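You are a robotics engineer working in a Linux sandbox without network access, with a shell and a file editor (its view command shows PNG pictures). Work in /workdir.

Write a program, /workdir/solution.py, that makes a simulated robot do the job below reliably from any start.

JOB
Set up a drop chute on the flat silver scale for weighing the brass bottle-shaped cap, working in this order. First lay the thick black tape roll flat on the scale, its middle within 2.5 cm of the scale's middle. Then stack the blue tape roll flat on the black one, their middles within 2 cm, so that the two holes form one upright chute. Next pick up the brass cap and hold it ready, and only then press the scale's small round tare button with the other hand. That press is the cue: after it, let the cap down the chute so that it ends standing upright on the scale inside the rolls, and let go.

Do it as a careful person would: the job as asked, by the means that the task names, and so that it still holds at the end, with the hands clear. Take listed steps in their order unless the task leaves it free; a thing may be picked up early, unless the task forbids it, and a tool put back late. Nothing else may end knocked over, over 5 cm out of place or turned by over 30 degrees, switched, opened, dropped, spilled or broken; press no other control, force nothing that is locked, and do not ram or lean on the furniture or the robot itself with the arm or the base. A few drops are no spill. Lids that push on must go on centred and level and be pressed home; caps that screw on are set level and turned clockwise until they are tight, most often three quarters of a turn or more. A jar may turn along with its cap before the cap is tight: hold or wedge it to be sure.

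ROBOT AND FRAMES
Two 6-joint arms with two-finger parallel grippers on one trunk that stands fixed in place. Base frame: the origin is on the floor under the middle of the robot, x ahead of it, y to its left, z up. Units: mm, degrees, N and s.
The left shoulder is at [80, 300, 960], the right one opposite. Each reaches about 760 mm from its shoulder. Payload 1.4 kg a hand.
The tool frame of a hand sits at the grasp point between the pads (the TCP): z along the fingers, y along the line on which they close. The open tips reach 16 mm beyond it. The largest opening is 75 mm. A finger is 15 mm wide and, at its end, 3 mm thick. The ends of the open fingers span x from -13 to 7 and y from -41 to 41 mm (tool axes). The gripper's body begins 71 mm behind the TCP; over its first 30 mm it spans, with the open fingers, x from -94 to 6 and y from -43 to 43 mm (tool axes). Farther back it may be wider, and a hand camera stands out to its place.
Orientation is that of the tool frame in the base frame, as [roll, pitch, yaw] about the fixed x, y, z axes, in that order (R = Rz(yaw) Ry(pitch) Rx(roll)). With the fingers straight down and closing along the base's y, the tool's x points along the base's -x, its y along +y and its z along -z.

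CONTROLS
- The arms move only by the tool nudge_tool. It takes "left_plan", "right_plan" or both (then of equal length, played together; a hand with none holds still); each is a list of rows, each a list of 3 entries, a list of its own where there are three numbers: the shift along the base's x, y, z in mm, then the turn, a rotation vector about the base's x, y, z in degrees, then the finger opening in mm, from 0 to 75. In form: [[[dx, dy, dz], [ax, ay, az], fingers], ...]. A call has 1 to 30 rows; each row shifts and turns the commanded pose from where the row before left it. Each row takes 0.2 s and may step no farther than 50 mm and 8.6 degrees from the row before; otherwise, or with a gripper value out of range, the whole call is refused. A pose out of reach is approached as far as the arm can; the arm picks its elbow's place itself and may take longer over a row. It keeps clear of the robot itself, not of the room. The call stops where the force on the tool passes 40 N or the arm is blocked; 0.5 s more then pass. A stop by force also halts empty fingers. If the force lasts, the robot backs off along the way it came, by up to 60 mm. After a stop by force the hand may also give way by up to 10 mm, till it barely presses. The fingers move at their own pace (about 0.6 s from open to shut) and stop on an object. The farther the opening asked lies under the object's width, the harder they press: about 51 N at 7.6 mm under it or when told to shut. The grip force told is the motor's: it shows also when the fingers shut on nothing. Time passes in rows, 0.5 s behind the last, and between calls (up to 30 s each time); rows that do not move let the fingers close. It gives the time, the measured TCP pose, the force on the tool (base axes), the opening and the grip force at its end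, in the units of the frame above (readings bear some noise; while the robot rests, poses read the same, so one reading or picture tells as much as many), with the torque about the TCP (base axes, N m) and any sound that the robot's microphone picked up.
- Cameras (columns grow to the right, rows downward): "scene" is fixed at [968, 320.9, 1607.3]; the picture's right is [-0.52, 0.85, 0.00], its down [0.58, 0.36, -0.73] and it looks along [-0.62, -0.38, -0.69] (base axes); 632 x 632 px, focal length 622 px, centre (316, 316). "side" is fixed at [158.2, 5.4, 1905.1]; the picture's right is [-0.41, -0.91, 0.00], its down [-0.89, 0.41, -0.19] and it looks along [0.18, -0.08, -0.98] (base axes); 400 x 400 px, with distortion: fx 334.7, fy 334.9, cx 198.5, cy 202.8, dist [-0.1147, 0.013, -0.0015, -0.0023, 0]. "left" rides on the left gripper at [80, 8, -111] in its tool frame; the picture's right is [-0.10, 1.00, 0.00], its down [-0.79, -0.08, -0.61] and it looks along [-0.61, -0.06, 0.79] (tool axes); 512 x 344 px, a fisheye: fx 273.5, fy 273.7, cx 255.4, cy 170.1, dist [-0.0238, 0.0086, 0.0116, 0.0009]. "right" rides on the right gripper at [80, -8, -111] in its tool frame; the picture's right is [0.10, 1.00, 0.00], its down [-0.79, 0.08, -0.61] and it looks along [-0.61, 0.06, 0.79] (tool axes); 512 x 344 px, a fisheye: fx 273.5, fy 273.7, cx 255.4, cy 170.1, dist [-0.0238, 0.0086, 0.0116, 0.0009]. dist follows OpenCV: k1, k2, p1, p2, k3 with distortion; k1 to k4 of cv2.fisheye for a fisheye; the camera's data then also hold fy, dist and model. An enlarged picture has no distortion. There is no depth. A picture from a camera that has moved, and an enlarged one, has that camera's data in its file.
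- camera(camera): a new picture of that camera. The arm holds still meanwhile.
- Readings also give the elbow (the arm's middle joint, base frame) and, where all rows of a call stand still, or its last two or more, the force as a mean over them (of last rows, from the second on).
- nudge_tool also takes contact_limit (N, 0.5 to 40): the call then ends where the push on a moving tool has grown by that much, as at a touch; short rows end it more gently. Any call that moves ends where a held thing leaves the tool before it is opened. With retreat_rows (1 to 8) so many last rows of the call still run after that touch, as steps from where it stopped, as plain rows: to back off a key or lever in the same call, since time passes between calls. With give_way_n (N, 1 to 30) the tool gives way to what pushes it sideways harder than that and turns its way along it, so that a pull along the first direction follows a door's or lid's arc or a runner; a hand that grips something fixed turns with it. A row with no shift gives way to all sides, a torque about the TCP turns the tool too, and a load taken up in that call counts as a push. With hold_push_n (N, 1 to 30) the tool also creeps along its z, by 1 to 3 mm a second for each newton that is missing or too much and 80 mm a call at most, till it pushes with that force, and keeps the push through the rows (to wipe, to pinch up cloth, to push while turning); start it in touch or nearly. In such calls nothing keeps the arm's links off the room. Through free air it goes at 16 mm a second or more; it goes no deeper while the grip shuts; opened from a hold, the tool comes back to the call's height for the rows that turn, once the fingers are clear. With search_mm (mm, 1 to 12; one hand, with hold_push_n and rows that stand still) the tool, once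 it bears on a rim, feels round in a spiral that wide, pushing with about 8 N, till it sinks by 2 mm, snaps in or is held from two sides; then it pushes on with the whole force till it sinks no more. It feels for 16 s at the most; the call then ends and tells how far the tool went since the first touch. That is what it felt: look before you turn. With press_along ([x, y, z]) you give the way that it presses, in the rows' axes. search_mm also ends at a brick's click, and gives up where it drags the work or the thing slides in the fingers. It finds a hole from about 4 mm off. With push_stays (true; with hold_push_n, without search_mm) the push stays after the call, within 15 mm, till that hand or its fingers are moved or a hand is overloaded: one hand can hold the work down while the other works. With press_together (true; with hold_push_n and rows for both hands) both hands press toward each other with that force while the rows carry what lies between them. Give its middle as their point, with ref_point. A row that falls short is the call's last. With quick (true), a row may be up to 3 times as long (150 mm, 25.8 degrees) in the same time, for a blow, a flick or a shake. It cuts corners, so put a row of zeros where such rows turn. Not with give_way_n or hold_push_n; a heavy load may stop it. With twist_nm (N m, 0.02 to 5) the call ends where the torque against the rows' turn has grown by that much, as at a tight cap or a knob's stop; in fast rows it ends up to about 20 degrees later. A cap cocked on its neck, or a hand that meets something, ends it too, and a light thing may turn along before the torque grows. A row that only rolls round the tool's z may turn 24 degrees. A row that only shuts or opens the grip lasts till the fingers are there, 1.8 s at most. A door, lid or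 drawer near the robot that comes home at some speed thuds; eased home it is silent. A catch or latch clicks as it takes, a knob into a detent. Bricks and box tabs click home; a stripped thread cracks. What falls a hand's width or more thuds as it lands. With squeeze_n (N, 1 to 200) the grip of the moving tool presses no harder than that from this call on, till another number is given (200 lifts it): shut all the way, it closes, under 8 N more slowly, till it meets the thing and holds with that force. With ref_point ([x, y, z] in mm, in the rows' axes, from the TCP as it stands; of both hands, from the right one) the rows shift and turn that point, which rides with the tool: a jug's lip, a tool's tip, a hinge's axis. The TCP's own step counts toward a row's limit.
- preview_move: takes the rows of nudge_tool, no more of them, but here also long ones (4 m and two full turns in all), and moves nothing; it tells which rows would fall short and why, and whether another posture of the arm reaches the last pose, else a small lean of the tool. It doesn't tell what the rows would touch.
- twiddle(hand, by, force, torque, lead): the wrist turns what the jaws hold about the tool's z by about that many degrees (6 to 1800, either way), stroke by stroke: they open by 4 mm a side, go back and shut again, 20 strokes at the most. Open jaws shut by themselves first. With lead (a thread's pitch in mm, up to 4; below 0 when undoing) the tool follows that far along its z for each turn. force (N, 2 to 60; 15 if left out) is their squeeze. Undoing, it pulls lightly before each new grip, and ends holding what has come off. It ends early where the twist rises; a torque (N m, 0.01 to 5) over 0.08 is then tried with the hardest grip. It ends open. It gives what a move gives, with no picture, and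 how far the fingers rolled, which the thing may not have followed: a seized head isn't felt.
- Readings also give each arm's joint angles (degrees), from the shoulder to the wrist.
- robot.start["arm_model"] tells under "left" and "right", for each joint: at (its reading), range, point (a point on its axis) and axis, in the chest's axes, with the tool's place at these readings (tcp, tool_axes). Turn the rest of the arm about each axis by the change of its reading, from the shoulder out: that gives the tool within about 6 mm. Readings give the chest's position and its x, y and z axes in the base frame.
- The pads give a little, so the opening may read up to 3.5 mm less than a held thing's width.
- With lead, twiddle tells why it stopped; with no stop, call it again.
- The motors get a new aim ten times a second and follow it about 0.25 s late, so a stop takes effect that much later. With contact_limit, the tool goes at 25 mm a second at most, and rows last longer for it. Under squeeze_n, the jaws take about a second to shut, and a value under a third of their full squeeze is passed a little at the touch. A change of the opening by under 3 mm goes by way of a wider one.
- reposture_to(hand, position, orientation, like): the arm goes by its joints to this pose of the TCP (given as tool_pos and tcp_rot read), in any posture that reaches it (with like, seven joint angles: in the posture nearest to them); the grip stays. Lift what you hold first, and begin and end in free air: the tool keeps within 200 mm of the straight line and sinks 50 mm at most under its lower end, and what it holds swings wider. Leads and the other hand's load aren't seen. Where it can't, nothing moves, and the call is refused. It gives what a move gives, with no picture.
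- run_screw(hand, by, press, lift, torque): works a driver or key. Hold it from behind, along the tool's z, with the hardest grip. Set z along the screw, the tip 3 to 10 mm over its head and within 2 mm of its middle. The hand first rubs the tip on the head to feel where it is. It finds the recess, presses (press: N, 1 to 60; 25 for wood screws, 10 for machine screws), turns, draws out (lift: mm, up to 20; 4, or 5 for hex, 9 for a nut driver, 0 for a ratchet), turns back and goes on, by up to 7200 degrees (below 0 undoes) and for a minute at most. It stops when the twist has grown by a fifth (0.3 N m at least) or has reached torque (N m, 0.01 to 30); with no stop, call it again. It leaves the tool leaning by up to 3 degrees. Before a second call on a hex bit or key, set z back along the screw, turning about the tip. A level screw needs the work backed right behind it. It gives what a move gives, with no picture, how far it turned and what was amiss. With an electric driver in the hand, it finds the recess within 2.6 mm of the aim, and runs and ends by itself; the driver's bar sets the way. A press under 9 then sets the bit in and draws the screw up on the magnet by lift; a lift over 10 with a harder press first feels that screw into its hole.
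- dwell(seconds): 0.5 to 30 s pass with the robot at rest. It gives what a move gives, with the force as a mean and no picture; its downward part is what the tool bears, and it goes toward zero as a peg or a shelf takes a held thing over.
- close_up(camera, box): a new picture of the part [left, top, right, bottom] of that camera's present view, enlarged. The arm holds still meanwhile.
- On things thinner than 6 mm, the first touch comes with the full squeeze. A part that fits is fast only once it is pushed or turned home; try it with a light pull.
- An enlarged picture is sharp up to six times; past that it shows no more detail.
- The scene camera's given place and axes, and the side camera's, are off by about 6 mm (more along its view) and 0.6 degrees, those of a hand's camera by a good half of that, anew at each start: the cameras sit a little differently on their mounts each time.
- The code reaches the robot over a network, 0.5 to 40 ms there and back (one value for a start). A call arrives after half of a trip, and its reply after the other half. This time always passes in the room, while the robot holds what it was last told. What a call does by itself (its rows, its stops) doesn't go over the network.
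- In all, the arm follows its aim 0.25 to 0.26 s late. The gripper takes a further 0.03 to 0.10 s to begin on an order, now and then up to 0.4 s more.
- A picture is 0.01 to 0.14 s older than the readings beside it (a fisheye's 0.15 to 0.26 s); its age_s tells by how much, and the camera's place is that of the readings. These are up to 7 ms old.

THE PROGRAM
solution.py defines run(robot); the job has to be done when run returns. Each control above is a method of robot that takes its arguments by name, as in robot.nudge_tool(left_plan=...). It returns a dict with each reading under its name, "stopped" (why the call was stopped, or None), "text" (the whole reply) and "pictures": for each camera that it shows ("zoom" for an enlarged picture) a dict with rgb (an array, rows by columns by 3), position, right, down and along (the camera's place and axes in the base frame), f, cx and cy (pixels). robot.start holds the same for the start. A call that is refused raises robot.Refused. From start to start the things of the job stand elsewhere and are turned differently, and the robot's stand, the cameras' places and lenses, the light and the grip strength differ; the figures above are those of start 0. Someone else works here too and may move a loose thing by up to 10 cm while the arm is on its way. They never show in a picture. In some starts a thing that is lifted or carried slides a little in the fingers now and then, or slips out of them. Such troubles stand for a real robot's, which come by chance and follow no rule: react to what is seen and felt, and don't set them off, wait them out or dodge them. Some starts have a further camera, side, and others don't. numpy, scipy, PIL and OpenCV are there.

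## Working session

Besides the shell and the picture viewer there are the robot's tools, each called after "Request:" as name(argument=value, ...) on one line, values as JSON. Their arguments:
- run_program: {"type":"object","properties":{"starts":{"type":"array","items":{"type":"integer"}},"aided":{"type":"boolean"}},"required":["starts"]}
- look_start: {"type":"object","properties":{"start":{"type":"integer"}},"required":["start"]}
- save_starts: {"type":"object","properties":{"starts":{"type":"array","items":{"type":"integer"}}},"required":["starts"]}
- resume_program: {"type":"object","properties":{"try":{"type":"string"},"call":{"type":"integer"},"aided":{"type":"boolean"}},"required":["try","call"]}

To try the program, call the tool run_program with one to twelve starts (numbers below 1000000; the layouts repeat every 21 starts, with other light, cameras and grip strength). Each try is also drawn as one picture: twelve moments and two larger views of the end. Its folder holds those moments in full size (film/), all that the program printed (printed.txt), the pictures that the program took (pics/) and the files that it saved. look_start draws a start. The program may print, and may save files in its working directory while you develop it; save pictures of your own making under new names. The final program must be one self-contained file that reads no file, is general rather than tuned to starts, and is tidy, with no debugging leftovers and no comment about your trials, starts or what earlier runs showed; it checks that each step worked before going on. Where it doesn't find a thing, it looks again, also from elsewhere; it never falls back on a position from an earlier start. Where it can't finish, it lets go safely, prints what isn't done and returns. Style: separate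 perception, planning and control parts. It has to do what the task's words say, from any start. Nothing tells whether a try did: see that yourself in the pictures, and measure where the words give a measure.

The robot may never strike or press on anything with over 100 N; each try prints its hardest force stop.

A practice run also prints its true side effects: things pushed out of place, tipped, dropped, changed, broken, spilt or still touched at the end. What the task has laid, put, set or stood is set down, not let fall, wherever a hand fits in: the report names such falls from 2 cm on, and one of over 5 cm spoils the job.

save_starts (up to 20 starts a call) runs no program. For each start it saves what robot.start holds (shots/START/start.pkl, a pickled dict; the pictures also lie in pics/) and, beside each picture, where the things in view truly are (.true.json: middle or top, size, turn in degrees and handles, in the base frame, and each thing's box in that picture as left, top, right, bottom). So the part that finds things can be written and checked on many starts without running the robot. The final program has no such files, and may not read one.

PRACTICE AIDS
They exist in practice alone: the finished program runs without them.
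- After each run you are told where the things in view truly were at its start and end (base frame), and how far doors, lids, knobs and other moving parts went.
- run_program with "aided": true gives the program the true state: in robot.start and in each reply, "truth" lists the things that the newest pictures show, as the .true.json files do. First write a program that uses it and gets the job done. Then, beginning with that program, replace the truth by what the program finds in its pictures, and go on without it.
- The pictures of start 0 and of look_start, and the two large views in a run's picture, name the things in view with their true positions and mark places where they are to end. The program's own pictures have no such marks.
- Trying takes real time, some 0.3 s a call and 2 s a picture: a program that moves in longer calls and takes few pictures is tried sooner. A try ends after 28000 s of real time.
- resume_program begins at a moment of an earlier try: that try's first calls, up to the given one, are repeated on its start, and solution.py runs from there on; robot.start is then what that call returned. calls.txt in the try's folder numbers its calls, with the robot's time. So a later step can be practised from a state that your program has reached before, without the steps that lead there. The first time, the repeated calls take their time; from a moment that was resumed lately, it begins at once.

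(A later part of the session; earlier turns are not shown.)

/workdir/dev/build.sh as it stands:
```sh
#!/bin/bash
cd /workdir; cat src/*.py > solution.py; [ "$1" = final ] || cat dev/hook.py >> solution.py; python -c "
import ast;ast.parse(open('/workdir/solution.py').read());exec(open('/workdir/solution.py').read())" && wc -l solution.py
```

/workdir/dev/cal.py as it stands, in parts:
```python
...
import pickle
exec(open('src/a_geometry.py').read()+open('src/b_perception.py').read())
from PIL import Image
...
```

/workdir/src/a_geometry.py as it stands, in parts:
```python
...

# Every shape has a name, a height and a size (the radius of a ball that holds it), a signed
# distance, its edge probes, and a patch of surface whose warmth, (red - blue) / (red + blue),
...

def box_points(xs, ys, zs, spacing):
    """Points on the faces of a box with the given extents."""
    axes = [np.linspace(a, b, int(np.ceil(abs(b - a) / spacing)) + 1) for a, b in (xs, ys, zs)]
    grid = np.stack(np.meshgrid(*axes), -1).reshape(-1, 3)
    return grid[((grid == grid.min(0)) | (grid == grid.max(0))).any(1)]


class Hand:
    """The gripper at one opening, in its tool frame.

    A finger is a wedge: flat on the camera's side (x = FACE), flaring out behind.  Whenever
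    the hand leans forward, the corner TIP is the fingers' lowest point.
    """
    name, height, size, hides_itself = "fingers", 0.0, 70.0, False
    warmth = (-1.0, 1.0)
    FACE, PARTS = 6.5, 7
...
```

```bash
cd /workdir && cat src/f_job.py dev/hook.py dev/common.py dev/plan.py
```

```text
# =============================================================================
# The job
# =============================================================================

LOOSE = {shape.name: shape for shape in (BLACK_ROLL, BLUE_ROLL, SCALE, CAP)}
FIXTURES = {f"start button {k}": START_BUTTON for k in (1, 2)}


class Job:
    ROUNDS = 16
    # Where a hand looks from, and waits: x, y (mirrored for the right hand), z, azimuth and tilt.
    OUTLOOKS = [(290, 370, 1085, -12, 30), (330, 170, 1090, -25, 25), (330, 460, 1100, 5, 35),
                (470, 250, 1100, -15, 42), (230, 330, 1080, -40, 12)]

    def __init__(self, robot):
        self.robot, self.world = robot, World(robot.start)
        self.eyes = Eyes(robot, self.world)
        self.arms = {side: Arm(robot, self.world, side) for side in SIDES}
        self.tared = False

    # ---- knowing how things stand

    def hunt(self, shapes, cameras, pictures=None):
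        """Search these cameras' pictures for those of the things whose place is not known."""
        for camera in cameras:
            lost = [name for name in shapes if name not in self.world.shapes]
            picture = lost and (pictures[camera] if pictures else self.eyes.picture(camera))
            for name in lost:
                self.eyes.find(name, shapes[name], camera, picture)

    def check(self, side=None, *names):
        """Look whether all lies where it is thought to, and search for what doesn't.

        A hand's camera is trusted to miss only the named things, which are near it.
        """
        looks = [self.eyes.look("scene")] + ([self.eyes.look(side)] if side else [])
        for name in LOOSE:
            if name in self.world.shapes and not self.world.holders[name] and not self.is_covered(name):
                supports = [look[name] for look in looks if name in look]
                if supports and not max(supports) and (name in looks[0] or name in names):
                    thing = self.world.thing(name)
                    if not any(self.eyes.look_closely(camera, thing.middle, thing.shape.size + 40).get(name)
                               for camera in self.eyes.fixed):
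                        self.world.forget(name)
        self.hunt(LOOSE, self.eyes.fixed + ([side] if side else []))
        for name in LOOSE:
            if name not in self.world.shapes:
                raise Setback(f"the {name} is not to be seen")

    def survey(self):
        """With empty hands: make sure of every thing's place, from further outlooks if need be."""
        for outlook in self.OUTLOOKS:
            for side in SIDES:
                self.park(side, outlook)
            try:
                self.check()
            except Setback:
                self.hunt(LOOSE, SIDES)
            if all(name in self.world.shapes for name in LOOSE):
                return
        raise Setback("not all things can be found")

    def rests_on(self, name, base, tolerance):
        if name not in self.world.shapes or base not in self.world.shapes or self.world.holders[name]:
            return False
        pose, top = self.world.pose(name), self.world.thing(base).top
        return pose.lean < 5 and abs(pose.p[2] - top[2]) < 6 and np.linalg.norm((pose.p - top)[:2]) < tolerance

    def is_covered(self, name):
        return name == BLACK_ROLL.name and self.rests_on(BLUE_ROLL.name, name, 45)

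    def chute_floor(self):
        middle = (self.world.pose(BLACK_ROLL.name).p + self.world.pose(BLUE_ROLL.name).p) / 2
        return np.r_[middle[:2], self.world.thing(SCALE.name).top[2]]

    def cap_is_in(self):
        return (self.rests_on(CAP.name, SCALE.name, 60)
                and np.linalg.norm(self.world.pose(CAP.name).p - self.chute_floor()) < Roll.HOLE - 12)

    # ---- single actions

    def park(self, side, outlook=OUTLOOKS[0]):
        x, y, z, azimuth, tilt = outlook
        goal = Pose([x, SIDES[side] * y, z], attitude(SIDES[side] * azimuth, tilt))
        if np.linalg.norm(self.arms[side].tool.p - goal.p) > 25:
            self.arms[side].travel(goal)

    def pick_up(self, name, spot, rise, sides=SIDES):
        """Take a thing with the hand and the grip that also suit the spot it goes to; give that arm."""
        plans = {side: self.arms[side].planner.pick(name, spot, rise) for side in sides}
        side = min(plans, key=lambda side: plans[side][0])
        cost, tool = plans[side]
        if not np.isfinite(cost):
            raise Setback(f"no grip reaches the {name}")
        arm, grips, planned = self.arms[side], GRIPS[LOOSE[name]], self.world.pose(name)

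        def goal(height):
            shift = self.world.pose(name).p - planned.p
            if np.linalg.norm(shift) > 15 or np.linalg.norm(self.world.pose(name).R[:, 2] - planned.R[:, 2]) > 0.15:
                raise Setback(f"the {name} has moved")
            return tool.moved(shift + height * UP)

        arm.set_fingers(grips.opening)
        arm.travel(goal(grips.rise + 10))
        self.check(side, name)
        arm.descend(goal(grips.rise - 20), 3.0)
        self.check(side, name)
        arm.descend(goal(0), 2.0)
        self.eyes.look(side)
        arm.settle(goal(0), 2.2)
        arm.set_fingers(0)
        if not grips.widths[0] < self.world.opening(side) < grips.widths[1]:
            raise Setback(f"the fingers missed the {name}")
        self.world.take(name, side)
        arm.rise(arm.tool.p[2] + 35)
        self.check(side)
        return arm

    def set_down(self, arm, spot, rise, *bases):
        """Stand the load upright on spot(), coming down by rise, and draw the hand back."""
        name = self.world.load(arm.side)

        def above(height):
            return Pose(spot() + height * UP) @ arm.planner.grip(azimuth)

        for _ in range(4):
            aimed, azimuth = spot(), arm.planner.place(spot(), rise)
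            arm.travel(above(rise + 6))
            self.check(arm.side, *bases)
            if np.linalg.norm(spot() - aimed) < 15:
                break
        else:
            raise Setback(f"the place for the {name} keeps moving")
        arm.settle(above(rise), 4.0)
        arm.descend(above(12), 3.0)
        self.eyes.look(arm.side)
        arm.move(above(-1), 6)
        for _ in range(6):
            if arm.push_down(self.world.pose(name).p, 1.2) < 0.4 and self.world.pose(name).p[2] < spot()[2] + 6:
                break
        else:
            raise Setback(f"the {name} has not come to rest")
        self.let_go(arm, spot()[2])
        self.check(arm.side, name)
        self.park(arm.side)

    def let_go(self, arm, level):
        name = self.world.load(arm.side)
        place = Pose([*self.world.pose(name).p[:2], level])
        arm.set_fingers(GRIPS[LOOSE[name]].opening)
        self.world.put(name, Thing(LOOSE[name], place), spread(4, 0.3, 0.1, 0.1))
        arm.rise(arm.tool.p[2] + 50)

    def press_tare(self, arm, holder):
        """Press the tare button while the other hand holds the cap ready beside the chute."""
        def button():
            return self.world.pose(SCALE.name).to_world(SCALE.BUTTON)

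        aimed = button()
        cost, tool = arm.planner.touch(aimed)
        if not np.isfinite(cost):
            raise Setback("the tare button is out of reach")

        def goal(height):
            if np.linalg.norm(button() - aimed) > 15:
                raise Setback("the scale has moved")
            return tool.moved(button() - aimed + height * UP)

        arm.set_fingers(0)
        arm.travel(goal(TOUCHES.rise + 10))
        ready = holder.planner.wait_near(self.chute_floor())
        if ready:
            holder.travel(ready)
        for _ in range(3):
            self.check(arm.side, SCALE.name)
            for height in (18, 4):
                arm.descend(goal(height), 2.0)
                self.eyes.look(arm.side)
            self.check_hold(holder)
            arm.sounds = ""
            arm.move(goal(-1.5), 6)
            arm.push_down(button(), 7.0)
            arm.push_down(button(), -7.0)
            arm.rise(goal(TOUCHES.rise).p[2])
            self.check_hold(holder)
            if "click" in arm.sounds:
                self.tared = True
                self.park(arm.side)
                return
        raise Setback("the tare button has not clicked")

    def check_hold(self, arm):
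        name = self.world.load(arm.side)
        if self.world.opening(arm.side) < GRIPS[LOOSE[name]].widths[0] - 4:
            raise Setback(f"the {name} has slipped out")

    def recover(self):
        """After a setback: get both hands empty and out of the way."""
        for side, arm in self.arms.items():
            name = self.world.load(side)
            if name and self.world.opening(side) < 5:
                self.world.forget(name)
            elif name:
                raise RuntimeError("still holding")
            arm.set_fingers(max(arm.opening, 40))
            arm.rise(BENCH_Z + 140)

    # ---- the steps of the job

    def prepare(self):
        """Find the things, raise the hands, and learn the arms' errors from a first look with each."""
        pictures = self.robot.start["pictures"]
        self.hunt({**LOOSE, **FIXTURES}, self.eyes.fixed, pictures)
        for camera in self.eyes.fixed:
            self.world.observe(camera, pictures[camera])
        for side, arm in self.arms.items():
            self.world.sight_fingers(side, pictures[side])
            arm.rise(BENCH_Z + 115)
            self.park(side)
            picture = self.eyes.picture(side)
            self.world.sight_fingers(side, picture)
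            self.world.observe(side, picture)
        self.hunt(FIXTURES, SIDES)

    def stack(self, name, base):
        def spot():
            return self.world.thing(base).top

        self.set_down(self.pick_up(name, spot(), 30), spot, 30, base)

    def weigh_cap(self):
        rise = BLACK_ROLL.height + BLUE_ROLL.height + 16
        self.tared = False
        holder = self.pick_up(CAP.name, self.chute_floor(), rise)
        self.press_tare(next(arm for arm in self.arms.values() if arm is not holder), holder)
        self.set_down(holder, self.chute_floor, rise, BLUE_ROLL.name)

    def next_step(self):
        """What is still to do, in words and as an action; None if the job is done."""
        if not self.rests_on(BLACK_ROLL.name, SCALE.name, 18):
            return "the black roll onto the scale", lambda: self.stack(BLACK_ROLL.name, SCALE.name)
        if not self.rests_on(BLUE_ROLL.name, BLACK_ROLL.name, 13):
            return "the blue roll onto the black one", lambda: self.stack(BLUE_ROLL.name, BLACK_ROLL.name)
        if not (self.tared and self.cap_is_in()):
            return "taring, and the cap into the chute", self.weigh_cap
        return None

    def do(self):
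        self.prepare()
        for _ in range(self.ROUNDS):
            try:
                self.survey()
                step = self.next_step()
                if step is None:
                    print("Done: the chute stands on the tared scale, with the cap upright in it.")
                    return
                step[1]()
            except Setback as setback:
                print(f"Setback: {setback}.")
                self.recover()
        print("Not done:", self.next_step()[0])


def run(robot):
    Job(robot).do()


# ---- development instrumentation
import pickle as _pickle, time as _time, traceback as _tb
from PIL import Image as _Image
_LOG = []; _N = [0]; _TRUTH = {}; _SNAP = []
_NAMES = {'black roll': 'duct tape', 'blue roll': 'masking tape', 'scale': 'parts scale', 'brass cap': 'brass master cap'}
def _f(v, n=1): return '[' + ' '.join(f'{x:.{n}f}' for x in np.ravel(v)) + ']'
def _log(*a): _LOG.append(f'{_N[0]:3d} ' + ' '.join(str(x) for x in a))
class _Robot:
    def __init__(s, r): s.r = r; s.start = r.start; s.Refused = r.Refused; s.last = r.start; s.truth(r.start)
    def truth(s, reply):
        for t in reply.get('truth') or []: _TRUTH[t['name']] = t
    def __getattr__(s, name):
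        def call(**k):
            reply = getattr(s.r, name)(**k); _N[0] += 1; s.truth(reply)
            if name == 'nudge_tool':
                side = 'left' if 'left_plan' in k else 'right'; rows = k[side + '_plan']
                d = np.sum([r[0] for r in rows], 0); moved = np.array(reply[side + '_tool_pos']) - s.last[side + '_tool_pos']
                extra = {a: b for a, b in reply.items() if not a.startswith(('left_', 'right_', 'chest', 'left joints', 'right joints')) and a not in ('t', 'text', 'truth', 'pictures') and b}
                _log(f't{reply["t"]:.0f}', side[0], len(rows), 'cmd', _f(d), 'lag', _f(moved - d), 'F', _f(reply[side + '_wrist_force'], 0), 'w', rows[0][2], reply[side + '_width'], {a: b for a, b in k.items() if 'plan' not in a} or '', extra or '')
                s.last = reply
            return reply
        return call
def _draw(view, things, z, flip):
    rgb = view.rgb.copy(); rgb[view.hidden > 0, 1] += .06
    im = cv2.resize((np.clip(rgb, 0, 1) ** .8 * 255).astype(np.uint8), None, fx=z, fy=z, interpolation=cv2.INTER_CUBIC)
    for t in things:
        for p in Edges(view, t, [x for x in things if x is not t]).pixels:
            cv2.circle(im, tuple(int(v) for v in np.round(((p + .5) * z - .5) * 8)), 7, (255, 0, 255), -1, cv2.LINE_AA, 3)
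    return np.ascontiguousarray(im[::-1, ::-1]) if flip else im
_observe = World.observe
def _obs(self, camera, picture, *a, **k):
    before = {side: self.tool(side) for side in SIDES}; was = {n: self.thing(n).middle for n in self.shapes}
    _SNAP.append((_N[0], camera, _pickle.dumps({a: b for a, b in self.__dict__.items() if a in ('mean', 'covariance', 'blocks', 'holders')}), {n: (p.p, p.R) for n, p in self.origins.items()}, list(self.shapes), {a: b for a, b in self.reading.items() if a not in ('pictures', 'text')}, dict(_TRUTH)))
    r = _observe(self, camera, picture, *a, **k); o = ''
    for n in self.shapes:
        if n in r or self.holders[n]:
            o += f' {n[:3] if n in _NAMES else "b" + n[-1]}:' + (f'{r[n]:.2f}' if n in r else '-')
            t = self.thing(n)
            if n in was and np.linalg.norm(t.middle - was[n]) > 3: o += '>' + _f(t.middle - was[n], 0)
            T = _TRUTH.get(_NAMES.get(n))
            if T and (self.holders[n] or np.linalg.norm(t.middle - T['centre']) > 5): o += f'e{_f(t.middle - T["centre"], 0)}lean{t.pose.lean:.0f}/{T["tilt"]}'
    _log('LOOK', camera, '' if picture.get('model') or picture['f'] < 900 and camera == 'scene' else 'zoom', o, 'corr ' + _f(before[camera].offset_to(self.tool(camera))) if camera in SIDES else '')
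    _Image.fromarray(_draw(self.view(camera, picture), self.things(), 2, camera in SIDES)).save(f'o{_N[0]:03d}_{camera}.jpg', quality=80)
    return r
World.observe = _obs
def _wrap(cls, name, show=lambda r: ''):
    inner = getattr(cls, name)
    def outer(self, *a, **k):
        t0 = _time.time(); args = [getattr(x, 'side', x) for x in a if isinstance(x, (str, Arm))]
        if cls is Job: _log('==', name, *args)
        try: r = inner(self, *a, **k)
        except Exception as e:
            _log('!!', name, *args, repr(e)); raise
        if cls is not Job: _log('--', name, getattr(self, 'side', ''), *args, show(r), f'{_time.time() - t0:.1f}s')
        return r
    setattr(cls, name, outer)
def _tool(r): return f'cost {r[0]:.2f} at {_f(r[1].p, 0)} az {bearing(r[1].R[:, 2]):.0f} tilt {180 - r[1].lean:.0f} roll {np.degrees(np.arcsin(r[1].R[2, 1])):.0f}'
for _n in [n for n in vars(Job) if not n.startswith('_') and n in 'prepare pick_up set_down press_tare park recover survey stand_up put_aside relay hold_ready'.split()]: _wrap(Job, _n)
_wrap(Planner, 'pick', _tool); _wrap(Planner, 'touch', _tool); _wrap(Planner, 'place', str); _wrap(Eyes, 'find', str)
_run = run
def run(robot):
    t0 = _time.time()
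    try: _run(_Robot(robot))
    except Exception: _LOG.append(_tb.format_exc()); print(_tb.format_exc()[-700:])
    finally:
        open('log.txt', 'w').write('\n'.join(_LOG) + '\n'); _pickle.dump(_SNAP, open('snap.pkl', 'wb'))
        print('calls', _N[0], 'real', round(_time.time() - t0), 'setbacks', sum('!!' in l for l in _LOG))
import sys,os,pickle,glob,json,time
os.environ['OMP_NUM_THREADS']='1'; os.environ['OPENBLAS_NUM_THREADS']='1'
exec(''.join(open(f).read() for f in sorted(glob.glob('/workdir/src/*.py'))))
cv2.setNumThreads(1)
from PIL import Image
np.set_printoptions(suppress=True,linewidth=200,precision=1)
def start(s): return pickle.load(open(f'/workdir/shots/{s}/start.pkl','rb'))
def truth(s):
    T={}
    for k in (s%21,s%21+21,s):
      for f in glob.glob(f'/workdir/shots/{k}/pics/*.true.json'):
        for t in json.load(open(f))['things']: T[t['name']]=t
    return T
def true_things(T):
    o={}
    for n,s in [('duct tape',BLACK_ROLL),('masking tape',BLUE_ROLL),('parts scale',SCALE),('brass master cap',CAP)]:
        if n in T: o[n]=Thing(s,Pose([*T[n]['centre'][:2],T[n]['foot_top_z'][0]],turn([0,0,T[n]['yaw']])))
    for n in ['left start button','right start button']:
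        if n in T: o[n]=Thing(START_BUTTON,Pose([*T[n]['centre'][:2],900]))
    return o
def draw(view,things,z=2,flip=False):
    rgb=view.rgb.copy(); rgb[view.hidden>0,1]+=.08
    im=cv2.resize((np.clip(rgb,0,1)*255).astype(np.uint8),None,fx=z,fy=z,interpolation=cv2.INTER_CUBIC)
    for t in things:
        e=Edges(view,t,[x for x in things if x is not t and not isinstance(x.shape,Hand)])
        for p in e.pixels: cv2.circle(im,tuple(np.round(((p+.5)*z-.5)*8).astype(int)),8,(255,0,255),-1,cv2.LINE_AA,3)
    return np.ascontiguousarray(im[::-1,::-1]) if flip else im
exec(open('dev/common.py').read())
from multiprocessing import Pool
def setup(s):
    d=start(s); W=World(d); T=true_things(truth(s))
    for n,t in T.items(): W.put(t.shape.name if t.shape is not START_BUTTON else n,t,spread(1,1,1,1))
    for side,sg in SIDES.items(): teleport(W,side,Pose([290,sg*370,1085],attitude(-sg*12,30)))
    return W
def teleport(W,side,pose):
    q,ok=W.postures_for(side,[pose]); r=dict(W.reading); r[side+'_tool_pos']=pose.p; r[side+'_tcp_rot']=Rotation.from_matrix(pose.R).as_euler('xyz',degrees=True); r[side+'_joint angles']=np.insert(q[0],2,0); W.reading=r
def f(r): return f'{r[0]:.2f} t{180-r[1].lean:.0f} a{bearing(r[1].R[:,2]):.0f}'+(f' r{np.degrees(np.arcsin(r[1].R[2,1])):.0f}' if abs(r[1].R[2,1])>.1 else '')
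def job(s):
    W=setup(s); o=f'{s:2d}'; t0=time.time(); P={side:Planner(W,side) for side in SIDES}
    for n,b in (('black roll','scale'),('blue roll','black roll')):
        spot=W.thing(b).top; o+=' | '+' ; '.join(f(P[x].pick(n,spot,30)) for x in SIDES); W.put(n,Thing(W.shapes[n],Pose(spot)),spread(1,1,1,1))
    o+=' | '+' ; '.join(f(P[x].pick('brass cap',W.thing('scale').top,90)) for x in SIDES)
    o+=' | '+' ; '.join(f(P[x].touch(W.pose('scale').to_world(SCALE.BUTTON))) for x in SIDES)
    return o.replace('inf t20 ','-').replace('inf t30 ','-')+f' {time.time()-t0:.0f}s'
if __name__=='__main__':
  with Pool(2) as p:
    for o in p.imap(job,range(21)): print(o,flush=True)
```

```bash
cd /workdir && python - <<'E'
import re
s=open('src/a_geometry.py').read()
i=s.index('def box_points'); j=s.index('class Hand:')
blk=s[i:j]; s=s[:i]+s[j:]
k=s.index('# Every shape has a name')
s=s[:k]+blk+s[k:]
open('src/a_geometry.py','w').write(s)
E
dev/build.sh
```

```text
1631 solution.py
```

Request:
run_program(starts=[1,2,3,5,6,7], aided=true)

```text
start 1: the program ran to its end; ended at 186 s after 134 calls; force stops 0; side effects: none; picture: runs/010_start1/film.png
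truly, at the start (base frame, mm): duct tape middle [551.0, 209.0, 924.0], turned -71.0 degrees; parts scale middle [520.0, 29.0, 909.0], turned -90.0 degrees; masking tape middle [525.0, -161.0, 912.0], turned 85.0 degrees; brass master cap middle [672.0, 138.0, 939.0], turned -89.0 degrees; parts scale tare button middle [434.0, -26.0, 919.0], slid to -0.0 (shut 0.0, open 2.0); pocket tray middle [718.0, -260.0, 915.0], turned -93.0 degrees; left start button middle [685.0, 455.0, 962.0], slid to -0.0 (shut 0.0, open 4.0)
truly, at the end (base frame, mm): duct tape middle [520.0, 28.0, 942.0], turned -88.0 degrees; parts scale middle [520.0, 29.0, 909.0], turned -90.0 degrees; masking tape middle [518.0, 27.0, 978.0], turned 103.0 degrees; brass master cap middle [518.0, 26.0, 957.0], turned -106.0 degrees; parts scale tare button middle [434.0, -26.0, 919.0], slid to -0.0 (shut 0.0, open 2.0); gauge plunger middle [445.0, -540.0, 1152.0], slid to -0.0 (shut 0.0, open 32.0); left start button middle [685.0, 455.0, 962.0], slid to -0.0 (shut 0.0, open 4.0)
truly, parts that move: parts scale tare button slides from 0 (shut) to 2 (open) mm: -0 at the start, -0 to 2 on the way, -0 at the end; left start button slides from 0 (shut) to 4 (open) mm: -0 at the start, -0 to -0 on the way, -0 at the end; gauge plunger slides from 0 (shut) to 32 (open) mm: -0 at the start, -0 to -0 on the way, -0 at the end; right start button slides from 0 (shut) to 4 (open) mm: -0 at the start, -0 to -0 on the way, -0 at the end
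Done: the chute stands on the tared scale, with the cap upright in it.
calls 134 real 226 setbacks 0

start 2: the program ran to its end; ended at 193 s after 134 calls; force stops 0; side effects: none; picture: runs/010_start2/film.png
truly, at the start (base frame, mm): duct tape middle [453.0, 164.0, 924.0], turned 94.0 degrees; parts scale middle [518.0, -100.0, 909.0], turned -82.0 degrees; masking tape middle [516.0, -300.0, 912.0], turned -94.0 degrees; brass master cap middle [655.0, 129.0, 939.0], turned -138.0 degrees; parts scale tare button middle [440.0, -166.0, 919.0], slid to -0.0 (shut 0.0, open 2.0); left start button middle [685.0, 255.0, 962.0], slid to -0.0 (shut 0.0, open 4.0); right start button middle [685.0, -255.0, 962.0], slid to -0.0 (shut 0.0, open 4.0); count button middle [290.0, 690.0, 984.0], slid to -0.0 (shut 0.0, open 4.0); ring lift switch middle [410.0, 690.0, 987.0], turned to 0.0 degrees (shut 0.0, open 60.0); pocket tray middle [718.0, -460.0, 915.0], turned -93.0 degrees
truly, at the end (base frame, mm): duct tape middle [515.0, -99.0, 942.0], turned 78.0 degrees; parts scale middle [518.0, -100.0, 909.0], turned -82.0 degrees; masking tape middle [518.0, -97.0, 978.0], turned -73.0 degrees; brass master cap middle [518.0, -99.0, 957.0], turned -164.0 degrees; parts scale tare button middle [440.0, -166.0, 919.0], slid to -0.0 (shut 0.0, open 2.0); count button middle [290.0, 690.0, 984.0], slid to -0.0 (shut 0.0, open 4.0); ring lift switch middle [410.0, 690.0, 987.0], turned to 0.0 degrees (shut 0.0, open 60.0); gauge plunger middle [445.0, -740.0, 1152.0], slid to -0.0 (shut 0.0, open 32.0); park button middle [290.0, 760.0, 984.0], slid to -0.0 (shut 0.0, open 4.0); left start button middle [685.0, 255.0, 962.0], slid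 to -0.0 (shut 0.0, open 4.0); right start button middle [685.0, -255.0, 962.0], slid to -0.0 (shut 0.0, open 4.0); red light switch middle [410.0, 790.0, 987.0], turned to 60.0 degrees (shut 0.0, open 60.0)
truly, parts that move: parts scale tare button slides from 0 (shut) to 2 (open) mm: -0 at the start, -0 to 2 on the way, -0 at the end; left start button slides from 0 (shut) to 4 (open) mm: -0 at the start, -0 to -0 on the way, -0 at the end; right start button slides from 0 (shut) to 4 (open) mm: -0 at the start, -0 to -0 on the way, -0 at the end; count button slides from 0 (shut) to 4 (open) mm: -0 at the start, -0 to -0 on the way, -0 at the end; ring lift switch turns from 0 (shut) to 60 (open) degrees: 0 at the start, 0 to 0 on the way, 0 at the end; park button slides from 0 (shut) to 4 (open) mm: -0 at the start, -0 to -0 on the way, -0 at the end; red light switch turns from 0 (shut) to 60 (open) degrees: 60 at the start, 60 to 60 on the way, 60 at the end; gauge plunger slides from 0 (shut) to 32 (open) mm: -0 at the start, -0 to -0 on the way, -0 at the end
Done: the chute stands on the tared scale, with the cap upright in it.
calls 134 real 237 setbacks 0

start 3: the program ran to its end; ended at 81 s after 40 calls; force stops 0; side effects: none; picture: runs/010_start3/film.png
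truly, at the start (base frame, mm): duct tape middle [522.0, 449.0, 924.0], turned 103.0 degrees; parts scale middle [487.0, 117.0, 909.0], turned 175.0 degrees; masking tape middle [473.0, -150.0, 912.0], turned 175.0 degrees; brass master cap middle [533.0, 298.0, 939.0], turned -80.0 degrees; parts scale tare button middle [440.0, 208.0, 919.0], slid to -0.0 (shut 0.0, open 2.0); count button middle [290.0, 690.0, 984.0], slid to -0.0 (shut 0.0, open 4.0); park button middle [290.0, 760.0, 984.0], slid to -0.0 (shut 0.0, open 4.0); ring lift switch middle [410.0, 690.0, 987.0], turned to 0.0 degrees (shut 0.0, open 60.0); red light switch middle [410.0, 790.0, 987.0], turned to 60.0 degrees (shut 0.0, open 60.0); right start button middle [685.0, -255.0, 962.0], slid to -0.0 (shut 0.0, open 4.0); pocket tray middle [718.0, -460.0, 915.0], turned -93.0 degrees; air pressure knob middle [410.0, 900.0, 986.0], turned to 180.0 degrees (shut 0.0, open 270.0)
truly, at the end (base frame, mm): duct tape middle [610.0, 420.0, 924.0], turned 103.0 degrees; parts scale middle [487.0, 117.0, 909.0], turned 175.0 degrees; masking tape middle [473.0, -150.0, 912.0], turned 175.0 degrees; brass master cap middle [533.0, 298.0, 939.0], turned -80.0 degrees; parts scale tare button middle [440.0, 208.0, 919.0], slid to -0.0 (shut 0.0, open 2.0); count button middle [290.0, 690.0, 984.0], slid to -0.0 (shut 0.0, open 4.0); ring lift switch middle [410.0, 690.0, 987.0], turned to 0.0 degrees (shut 0.0, open 60.0); park button middle [290.0, 760.0, 984.0], slid to -0.0 (shut 0.0, open 4.0); gauge plunger middle [445.0, -740.0, 1152.0], slid to -0.0 (shut 0.0, open 32.0); left start button middle [685.0, 255.0, 962.0], slid to -0.0 (shut 0.0, open 4.0); right start button middle [685.0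, -255.0, 962.0], slid to -0.0 (shut 0.0, open 4.0); red light switch middle [410.0, 790.0, 987.0], turned to 60.0 degrees (shut 0.0, open 60.0)
truly, parts that move: parts scale tare button slides from 0 (shut) to 2 (open) mm: -0 at the start, -0 to -0 on the way, -0 at the end; count button slides from 0 (shut) to 4 (open) mm: -0 at the start, -0 to -0 on the way, -0 at the end; park button slides from 0 (shut) to 4 (open) mm: -0 at the start, -0 to -0 on the way, -0 at the end; ring lift switch turns from 0 (shut) to 60 (open) degrees: 0 at the start, 0 to 0 on the way, 0 at the end; red light switch turns from 0 (shut) to 60 (open) degrees: 60 at the start, 60 to 60 on the way, 60 at the end; right start button slides from 0 (shut) to 4 (open) mm: -0 at the start, -0 to -0 on the way, -0 at the end; air pressure knob turns from 0 (shut) to 270 (open) degrees: 180 at the start, 180 to 180 on the way, 180 at the end; left start button slides from 0 (shut) to 4 (open) mm: -0 at the start, -0 to -0 on the way, -0 at the end
Setback: the black roll has moved.
Setback: no grip reaches the black roll.
Setback: no grip reaches the black roll.
Setback: no grip reaches the black roll.
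Setback: no grip reaches the black roll.
Setback: no grip reaches the black roll.
Setback: no grip reaches the black roll.
Setback: no grip reaches the black roll.
Setback: no grip reaches the black roll.
Setback: no grip reaches the black roll.
Setback: no grip reaches the black roll.
Setback: no grip reaches the black roll.
Setback: no grip reaches the black roll.
Setback: no grip reaches the black roll.
Setback: no grip reaches the black roll.
Setback: no grip reaches the black roll.
Not done: the black roll onto the scale
calls 40 real 150 setbacks 16

start 5: the program ran to its end; ended at 201 s after 140 calls; force stops 0; side effects: none; picture: runs/010_start5/film.png
truly, at the start (base frame, mm): duct tape middle [449.0, 191.0, 924.0], turned 155.0 degrees; parts scale middle [499.0, 12.0, 909.0], turned -88.0 degrees; masking tape middle [436.0, -211.0, 912.0], turned 71.0 degrees; brass master cap middle [695.0, 118.0, 939.0], turned -144.0 degrees; parts scale tare button middle [415.0, -46.0, 919.0], slid to -0.0 (shut 0.0, open 2.0); pocket tray middle [718.0, -260.0, 915.0], turned -93.0 degrees; left start button middle [685.0, 455.0, 962.0], slid to -0.0 (shut 0.0, open 4.0)
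truly, at the end (base frame, mm): duct tape middle [499.0, 10.0, 942.0], turned 144.0 degrees; parts scale middle [499.0, 12.0, 909.0], turned -88.0 degrees; masking tape middle [499.0, 12.0, 978.0], turned 87.0 degrees; brass master cap middle [501.0, 9.0, 957.0], turned -162.0 degrees; parts scale tare button middle [415.0, -46.0, 919.0], slid to -0.0 (shut 0.0, open 2.0); gauge plunger middle [445.0, -540.0, 1152.0], slid to -0.0 (shut 0.0, open 32.0); left start button middle [685.0, 455.0, 962.0], slid to -0.0 (shut 0.0, open 4.0)
truly, parts that move: parts scale tare button slides from 0 (shut) to 2 (open) mm: -0 at the start, -0 to 2 on the way, -0 at the end; left start button slides from 0 (shut) to 4 (open) mm: -0 at the start, -0 to -0 on the way, -0 at the end; gauge plunger slides from 0 (shut) to 32 (open) mm: -0 at the start, -0 to -0 on the way, -0 at the end; right start button slides from 0 (shut) to 4 (open) mm: -0 at the start, -0 to -0 on the way, -0 at the end
Setback: the blue roll has moved.
Done: the chute stands on the tared scale, with the cap upright in it.
calls 140 real 250 setbacks 1

start 6: the program ran to its end; ended at 179 s after 124 calls; force stops 0; side effects: none; picture: runs/010_start6/film.png
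truly, at the start (base frame, mm): duct tape middle [433.0, 470.0, 924.0], turned 135.0 degrees; parts scale middle [421.0, 186.0, 909.0], turned 12.0 degrees; masking tape middle [389.0, -147.0, 912.0], turned 158.0 degrees; brass master cap middle [594.0, 440.0, 939.0], turned -38.0 degrees; parts scale tare button middle [493.0, 113.0, 919.0], slid to -0.0 (shut 0.0, open 2.0); gauge plunger middle [395.0, -740.0, 1152.0], slid to -0.0 (shut 0.0, open 32.0); left start button middle [635.0, 255.0, 962.0], slid to -0.0 (shut 0.0, open 4.0); count button middle [240.0, 690.0, 984.0], slid to -0.0 (shut 0.0, open 4.0); ring lift switch middle [360.0, 690.0, 987.0], turned to 0.0 degrees (shut 0.0, open 60.0)
truly, at the end (base frame, mm): duct tape middle [421.0, 186.0, 942.0], turned 88.0 degrees; parts scale middle [421.0, 186.0, 909.0], turned 12.0 degrees; masking tape middle [420.0, 187.0, 978.0], turned -169.0 degrees; brass master cap middle [420.0, 186.0, 957.0], turned -70.0 degrees; parts scale tare button middle [493.0, 113.0, 919.0], slid to -0.0 (shut 0.0, open 2.0); count button middle [240.0, 690.0, 984.0], slid to -0.0 (shut 0.0, open 4.0); ring lift switch middle [360.0, 690.0, 987.0], turned to 0.0 degrees (shut 0.0, open 60.0); left start button middle [635.0, 255.0, 962.0], slid to -0.0 (shut 0.0, open 4.0); right start button middle [635.0, -255.0, 962.0], slid to -0.0 (shut 0.0, open 4.0); gauge plunger middle [395.0, -740.0, 1152.0], slid to -0.0 (shut 0.0, open 32.0); park button middle [240.0, 760.0, 984.0], slid to -0.0 (shut 0.0, open 4.0); pocket tray middle [668.0, -460.0, 915.0], turned -93.0 degrees; red light switch middle [360.0, 790.0, 987.0], turned to 60.0 degrees (shut 0.0, open 60.0)
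truly, parts that move: parts scale tare button slides from 0 (shut) to 2 (open) mm: -0 at the start, -0 to 2 on the way, -0 at the end; gauge plunger slides from 0 (shut) to 32 (open) mm: -0 at the start, -0 to -0 on the way, -0 at the end; left start button slides from 0 (shut) to 4 (open) mm: -0 at the start, -0 to -0 on the way, -0 at the end; count button slides from 0 (shut) to 4 (open) mm: -0 at the start, -0 to -0 on the way, -0 at the end; ring lift switch turns from 0 (shut) to 60 (open) degrees: 0 at the start, 0 to 0 on the way, 0 at the end; park button slides from 0 (shut) to 4 (open) mm: -0 at the start, -0 to -0 on the way, -0 at the end; red light switch turns from 0 (shut) to 60 (open) degrees: 60 at the start, 60 to 60 on the way, 60 at the end; right start button slides from 0 (shut) to 4 (open) mm: -0 at the start, -0 to -0 on the way, -0 at the end
Done: the chute stands on the tared scale, with the cap upright in it.
calls 124 real 232 setbacks 0

start 7: the program ran to its end; ended at 211 s after 136 calls; force stops 0; side effects: none; picture: runs/010_start7/film.png
truly, at the start (base frame, mm): duct tape middle [558.0, 269.0, 924.0], turned -2.0 degrees; parts scale middle [580.0, 63.0, 909.0], turned 173.0 degrees; masking tape middle [560.0, -219.0, 912.0], turned -171.0 degrees; brass master cap middle [709.0, 326.0, 939.0], turned 32.0 degrees; parts scale tare button middle [536.0, 155.0, 919.0], slid to -0.0 (shut 0.0, open 2.0); left start button middle [785.0, 255.0, 962.0], slid to -0.0 (shut 0.0, open 4.0); right start button middle [785.0, -255.0, 962.0], slid to -0.0 (shut 0.0, open 4.0); count button middle [390.0, 690.0, 984.0], slid to -0.0 (shut 0.0, open 4.0); ring lift switch middle [510.0, 690.0, 987.0],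 turned to 0.0 degrees (shut 0.0, open 60.0); pocket tray middle [818.0, -460.0, 915.0], turned -93.0 degrees
truly, at the end (base frame, mm): duct tape middle [580.0, 63.0, 942.0], turned -18.0 degrees; parts scale middle [580.0, 63.0, 909.0], turned 173.0 degrees; masking tape middle [583.0, 66.0, 978.0], turned -156.0 degrees; brass master cap middle [586.0, 61.0, 957.0], turned 5.0 degrees; parts scale tare button middle [536.0, 155.0, 919.0], slid to -0.0 (shut 0.0, open 2.0); count button middle [390.0, 690.0, 984.0], slid to -0.0 (shut 0.0, open 4.0); ring lift switch middle [510.0, 690.0, 987.0], turned to 0.0 degrees (shut 0.0, open 60.0); park button middle [390.0, 760.0, 984.0], slid to -0.0 (shut 0.0, open 4.0)
truly, parts that move: parts scale tare button slides from 0 (shut) to 2 (open) mm: -0 at the start, -0 to 2 on the way, -0 at the end; left start button slides from 0 (shut) to 4 (open) mm: -0 at the start, -0 to -0 on the way, -0 at the end; right start button slides from 0 (shut) to 4 (open) mm: -0 at the start, -0 to -0 on the way, -0 at the end; count button slides from 0 (shut) to 4 (open) mm: -0 at the start, -0 to -0 on the way, -0 at the end; ring lift switch turns from 0 (shut) to 60 (open) degrees: 0 at the start, 0 to 0 on the way, 0 at the end; park button slides from 0 (shut) to 4 (open) mm: -0 at the start, -0 to -0 on the way, -0 at the end
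Done: the chute stands on the tared scale, with the cap upright in it.
calls 136 real 271 setbacks 0
```

```bash
cd /workdir && head -70 runs/010_start3/log.txt | cut -c1-230; grep -n "pick \|!!" runs/010_start5/log.txt | cut -c1-200
```

```text
  0 == prepare
  1 -- find  black roll scene True 3.3s
  2 -- find  blue roll scene True 5.6s
  3 -- find  scale scene True 21.5s
  4 -- find  brass cap scene True 3.4s
  5 -- find  start button 1 scene True 11.1s
  6 -- find  start button 2 scene True 13.7s
  6 LOOK scene   bla:1.00e[5 2 0]lean0/0 blu:0.98e[8 0 1]lean0/0 sca:1.00e[6 2 -0]lean0/0 bra:0.79e[6 2 -0]lean0/0 b1:0.95 b2:0.93 
  6 LOOK side   bla:0.98 blu:0.97e[7 -1 1]lean0/0 sca:0.92e[6 0 -0]lean0/0 bra:0.53e[6 0 -0]lean0/0 b1:0.98 b2:0.97 
  7 t27 l 12 cmd [0.0 -0.0 129.4] lag [1.3 -1.4 -2.4] F [-2 -2 -2] w 75.0 74.9  
  7 == park left
  8 t30 l 11 cmd [106.8 -162.1 72.4] lag [-1.4 2.5 1.7] F [1 2 2] w 75.0 74.9  
  9 LOOK left   bla:0.97 blu:0.73e[6 -1 1]lean0/0 sca:0.94 bra:0.64 b1:0.84 b2:1.00 corr [0.4 1.9 2.3 -0.6 0.2 3.4]
 10 t33 r 12 cmd [0.0 -0.0 130.6] lag [-0.9 0.4 -2.0] F [-1 0 -2] w 75.0 74.9  
 10 == park right
 11 t36 r 9 cmd [-15.1 -71.8 72.0] lag [1.6 -0.3 1.4] F [3 1 3] w 75.0 74.9  
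 12 LOOK right   bla:0.59 blu:0.95e[6 -0 1]lean0/0 sca:0.92 bra:0.83 b1:1.00 b2:0.92 corr [1.6 -3.0 4.0 0.5 1.1 -3.5]
 12 == survey
 12 == park left
 12 == park right
 13 LOOK scene   bla:1.00 blu:0.98e[6 0 1]lean0/0 bra:0.83 b1:0.93 b2:0.93 
 13 == pick_up black roll
 13 -- pick left black roll cost 0.02 at [509 494 937] az 25 tilt 45 roll -0 1.3s
 13 -- pick right black roll cost inf at [537 496 935] az -12 tilt 20 roll 0 0.4s
 14 t38 l 3 cmd [0.0 0.0 0.0] lag [0.0 -0.1 0.4] F [1 2 2] w 46.0 45.9  
 15 t42 l 13 cmd [221.3 117.5 -91.5] lag [-3.9 -2.5 0.1] F [-5 -2 -1] w 46.0 45.9  
 16 LOOK scene   blu:0.98e[6 -0 1]lean0/0 sca:1.00 b1:0.84 b2:0.93 
 17 LOOK left   bla:0.00e[-84 30 0]lean0/0 b1:0.95 corr [1.1 -2.4 -0.4 -0.1 -0.1 -0.1]
 18 LOOK scene zoom  
 19 LOOK side zoom  bla:0.00e[-84 30 0]lean0/0 
 23 -- find  black roll scene True 41.2s
 23 !! pick_up black roll Setback('the black roll has moved')
 23 == recover
 24 t69 l 7 cmd [-0.5 -0.2 42.9] lag [3.3 0.6 4.1] F [-5 -2 -3] w 46.0 45.9  
 24 == survey
 24 == park left
 25 t72 l 12 cmd [-218.9 -120.5 40.3] lag [5.7 3.0 -4.7] F [2 0 1] w 46.0 45.9  
 25 == park right
 26 LOOK scene   blu:0.98e[6 0 1]lean0/0 bra:0.82 b1:0.90 b2:0.93 bla:1.00e[-153 -1056 27]lean32/0 
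 26 == pick_up black roll
 26 -- pick left black roll cost inf at [489 -671 941] az 129 tilt 23 roll -23 0.3s
 26 -- pick right black roll cost inf at [501 -656 951] az 116 tilt 14 roll -10 0.2s
 26 !! pick_up black roll Setback('no grip reaches the black roll')
 26 == recover
 26 == survey
 26 == park left
 26 == park right
 27 LOOK scene   blu:0.98e[6 0 1]lean0/0 bra:0.82 b1:0.92 b2:0.95 bla:1.00e[-153 -1056 27]lean32/0 
 27 == pick_up black roll
 27 -- pick left black roll cost inf at [489 -671 941] az 129 tilt 23 roll -23 0.3s
 27 -- pick right black roll cost inf at [501 -656 951] az 116 tilt 14 roll -10 0.2s
 27 !! pick_up black roll Setback('no grip reaches the black roll')
 27 == recover
 27 == survey
 27 == park left
 27 == park right
 28 LOOK scene   blu:0.98e[6 0 1]lean0/0 bra:0.82 b1:0.92 b2:0.95 bla:1.00e[-153 -1056 27]lean32/0 
 28 == pick_up black roll
 28 -- pick left black roll cost inf at [489 -671 941] az 129 tilt 23 roll -23 0.3s
 28 -- pick right black roll cost inf at [501 -656 951] az 116 tilt 15 roll -10 0.2s
 28 !! pick_up black roll Setback('no grip reaches the black roll')
 28 == recover
 28 == survey
 28 == park left
 28 == park right
 29 LOOK scene   blu:0.98e[6 0 1]lean0/0 bra:0.82 b1:0.89 b2:0.93 bla:1.00e[-153 -1056 27]lean32/0 
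 29 == pick_up black roll
 29 -- pick left black roll cost inf at [489 -671 941] az 129 tilt 23 roll -23 0.3s
 29 -- pick right black roll cost inf at [501 -655 951] az 116 tilt 15 roll -10 0.2s
 29 !! pick_up black roll Setback('no grip reaches the black roll')
25: 16 -- pick left black roll cost 0.02 at [466 236 937] az -9 tilt 45 roll 0 0.4s
26: 16 -- pick right black roll cost 0.05 at [418 216 943] az 58 tilt 55 roll -0 0.3s
65: 47 -- pick left blue roll cost 0.19 at [399 -230 922] az -67 tilt 50 roll -0 0.3s
66: 47 -- pick right blue roll cost 0.13 at [444 -259 923] az 6 tilt 40 roll -0 0.4s
74: 55 !! pick_up blue roll Setback('the blue roll has moved')
83: 58 -- pick left blue roll cost 0.25 at [464 -197 922] az -47 tilt 50 roll -0 0.3s
84: 58 -- pick right blue roll cost 0.13 at [504 -212 923] az 10 tilt 40 roll -0 0.4s
122: 88 -- pick left brass cap cost 0.19 at [694 119 979] az -16 tilt 65 roll 0 0.1s
123: 88 -- pick right brass cap cost inf at [698 119 983] az -37 tilt 30 roll 0 0.1s
```

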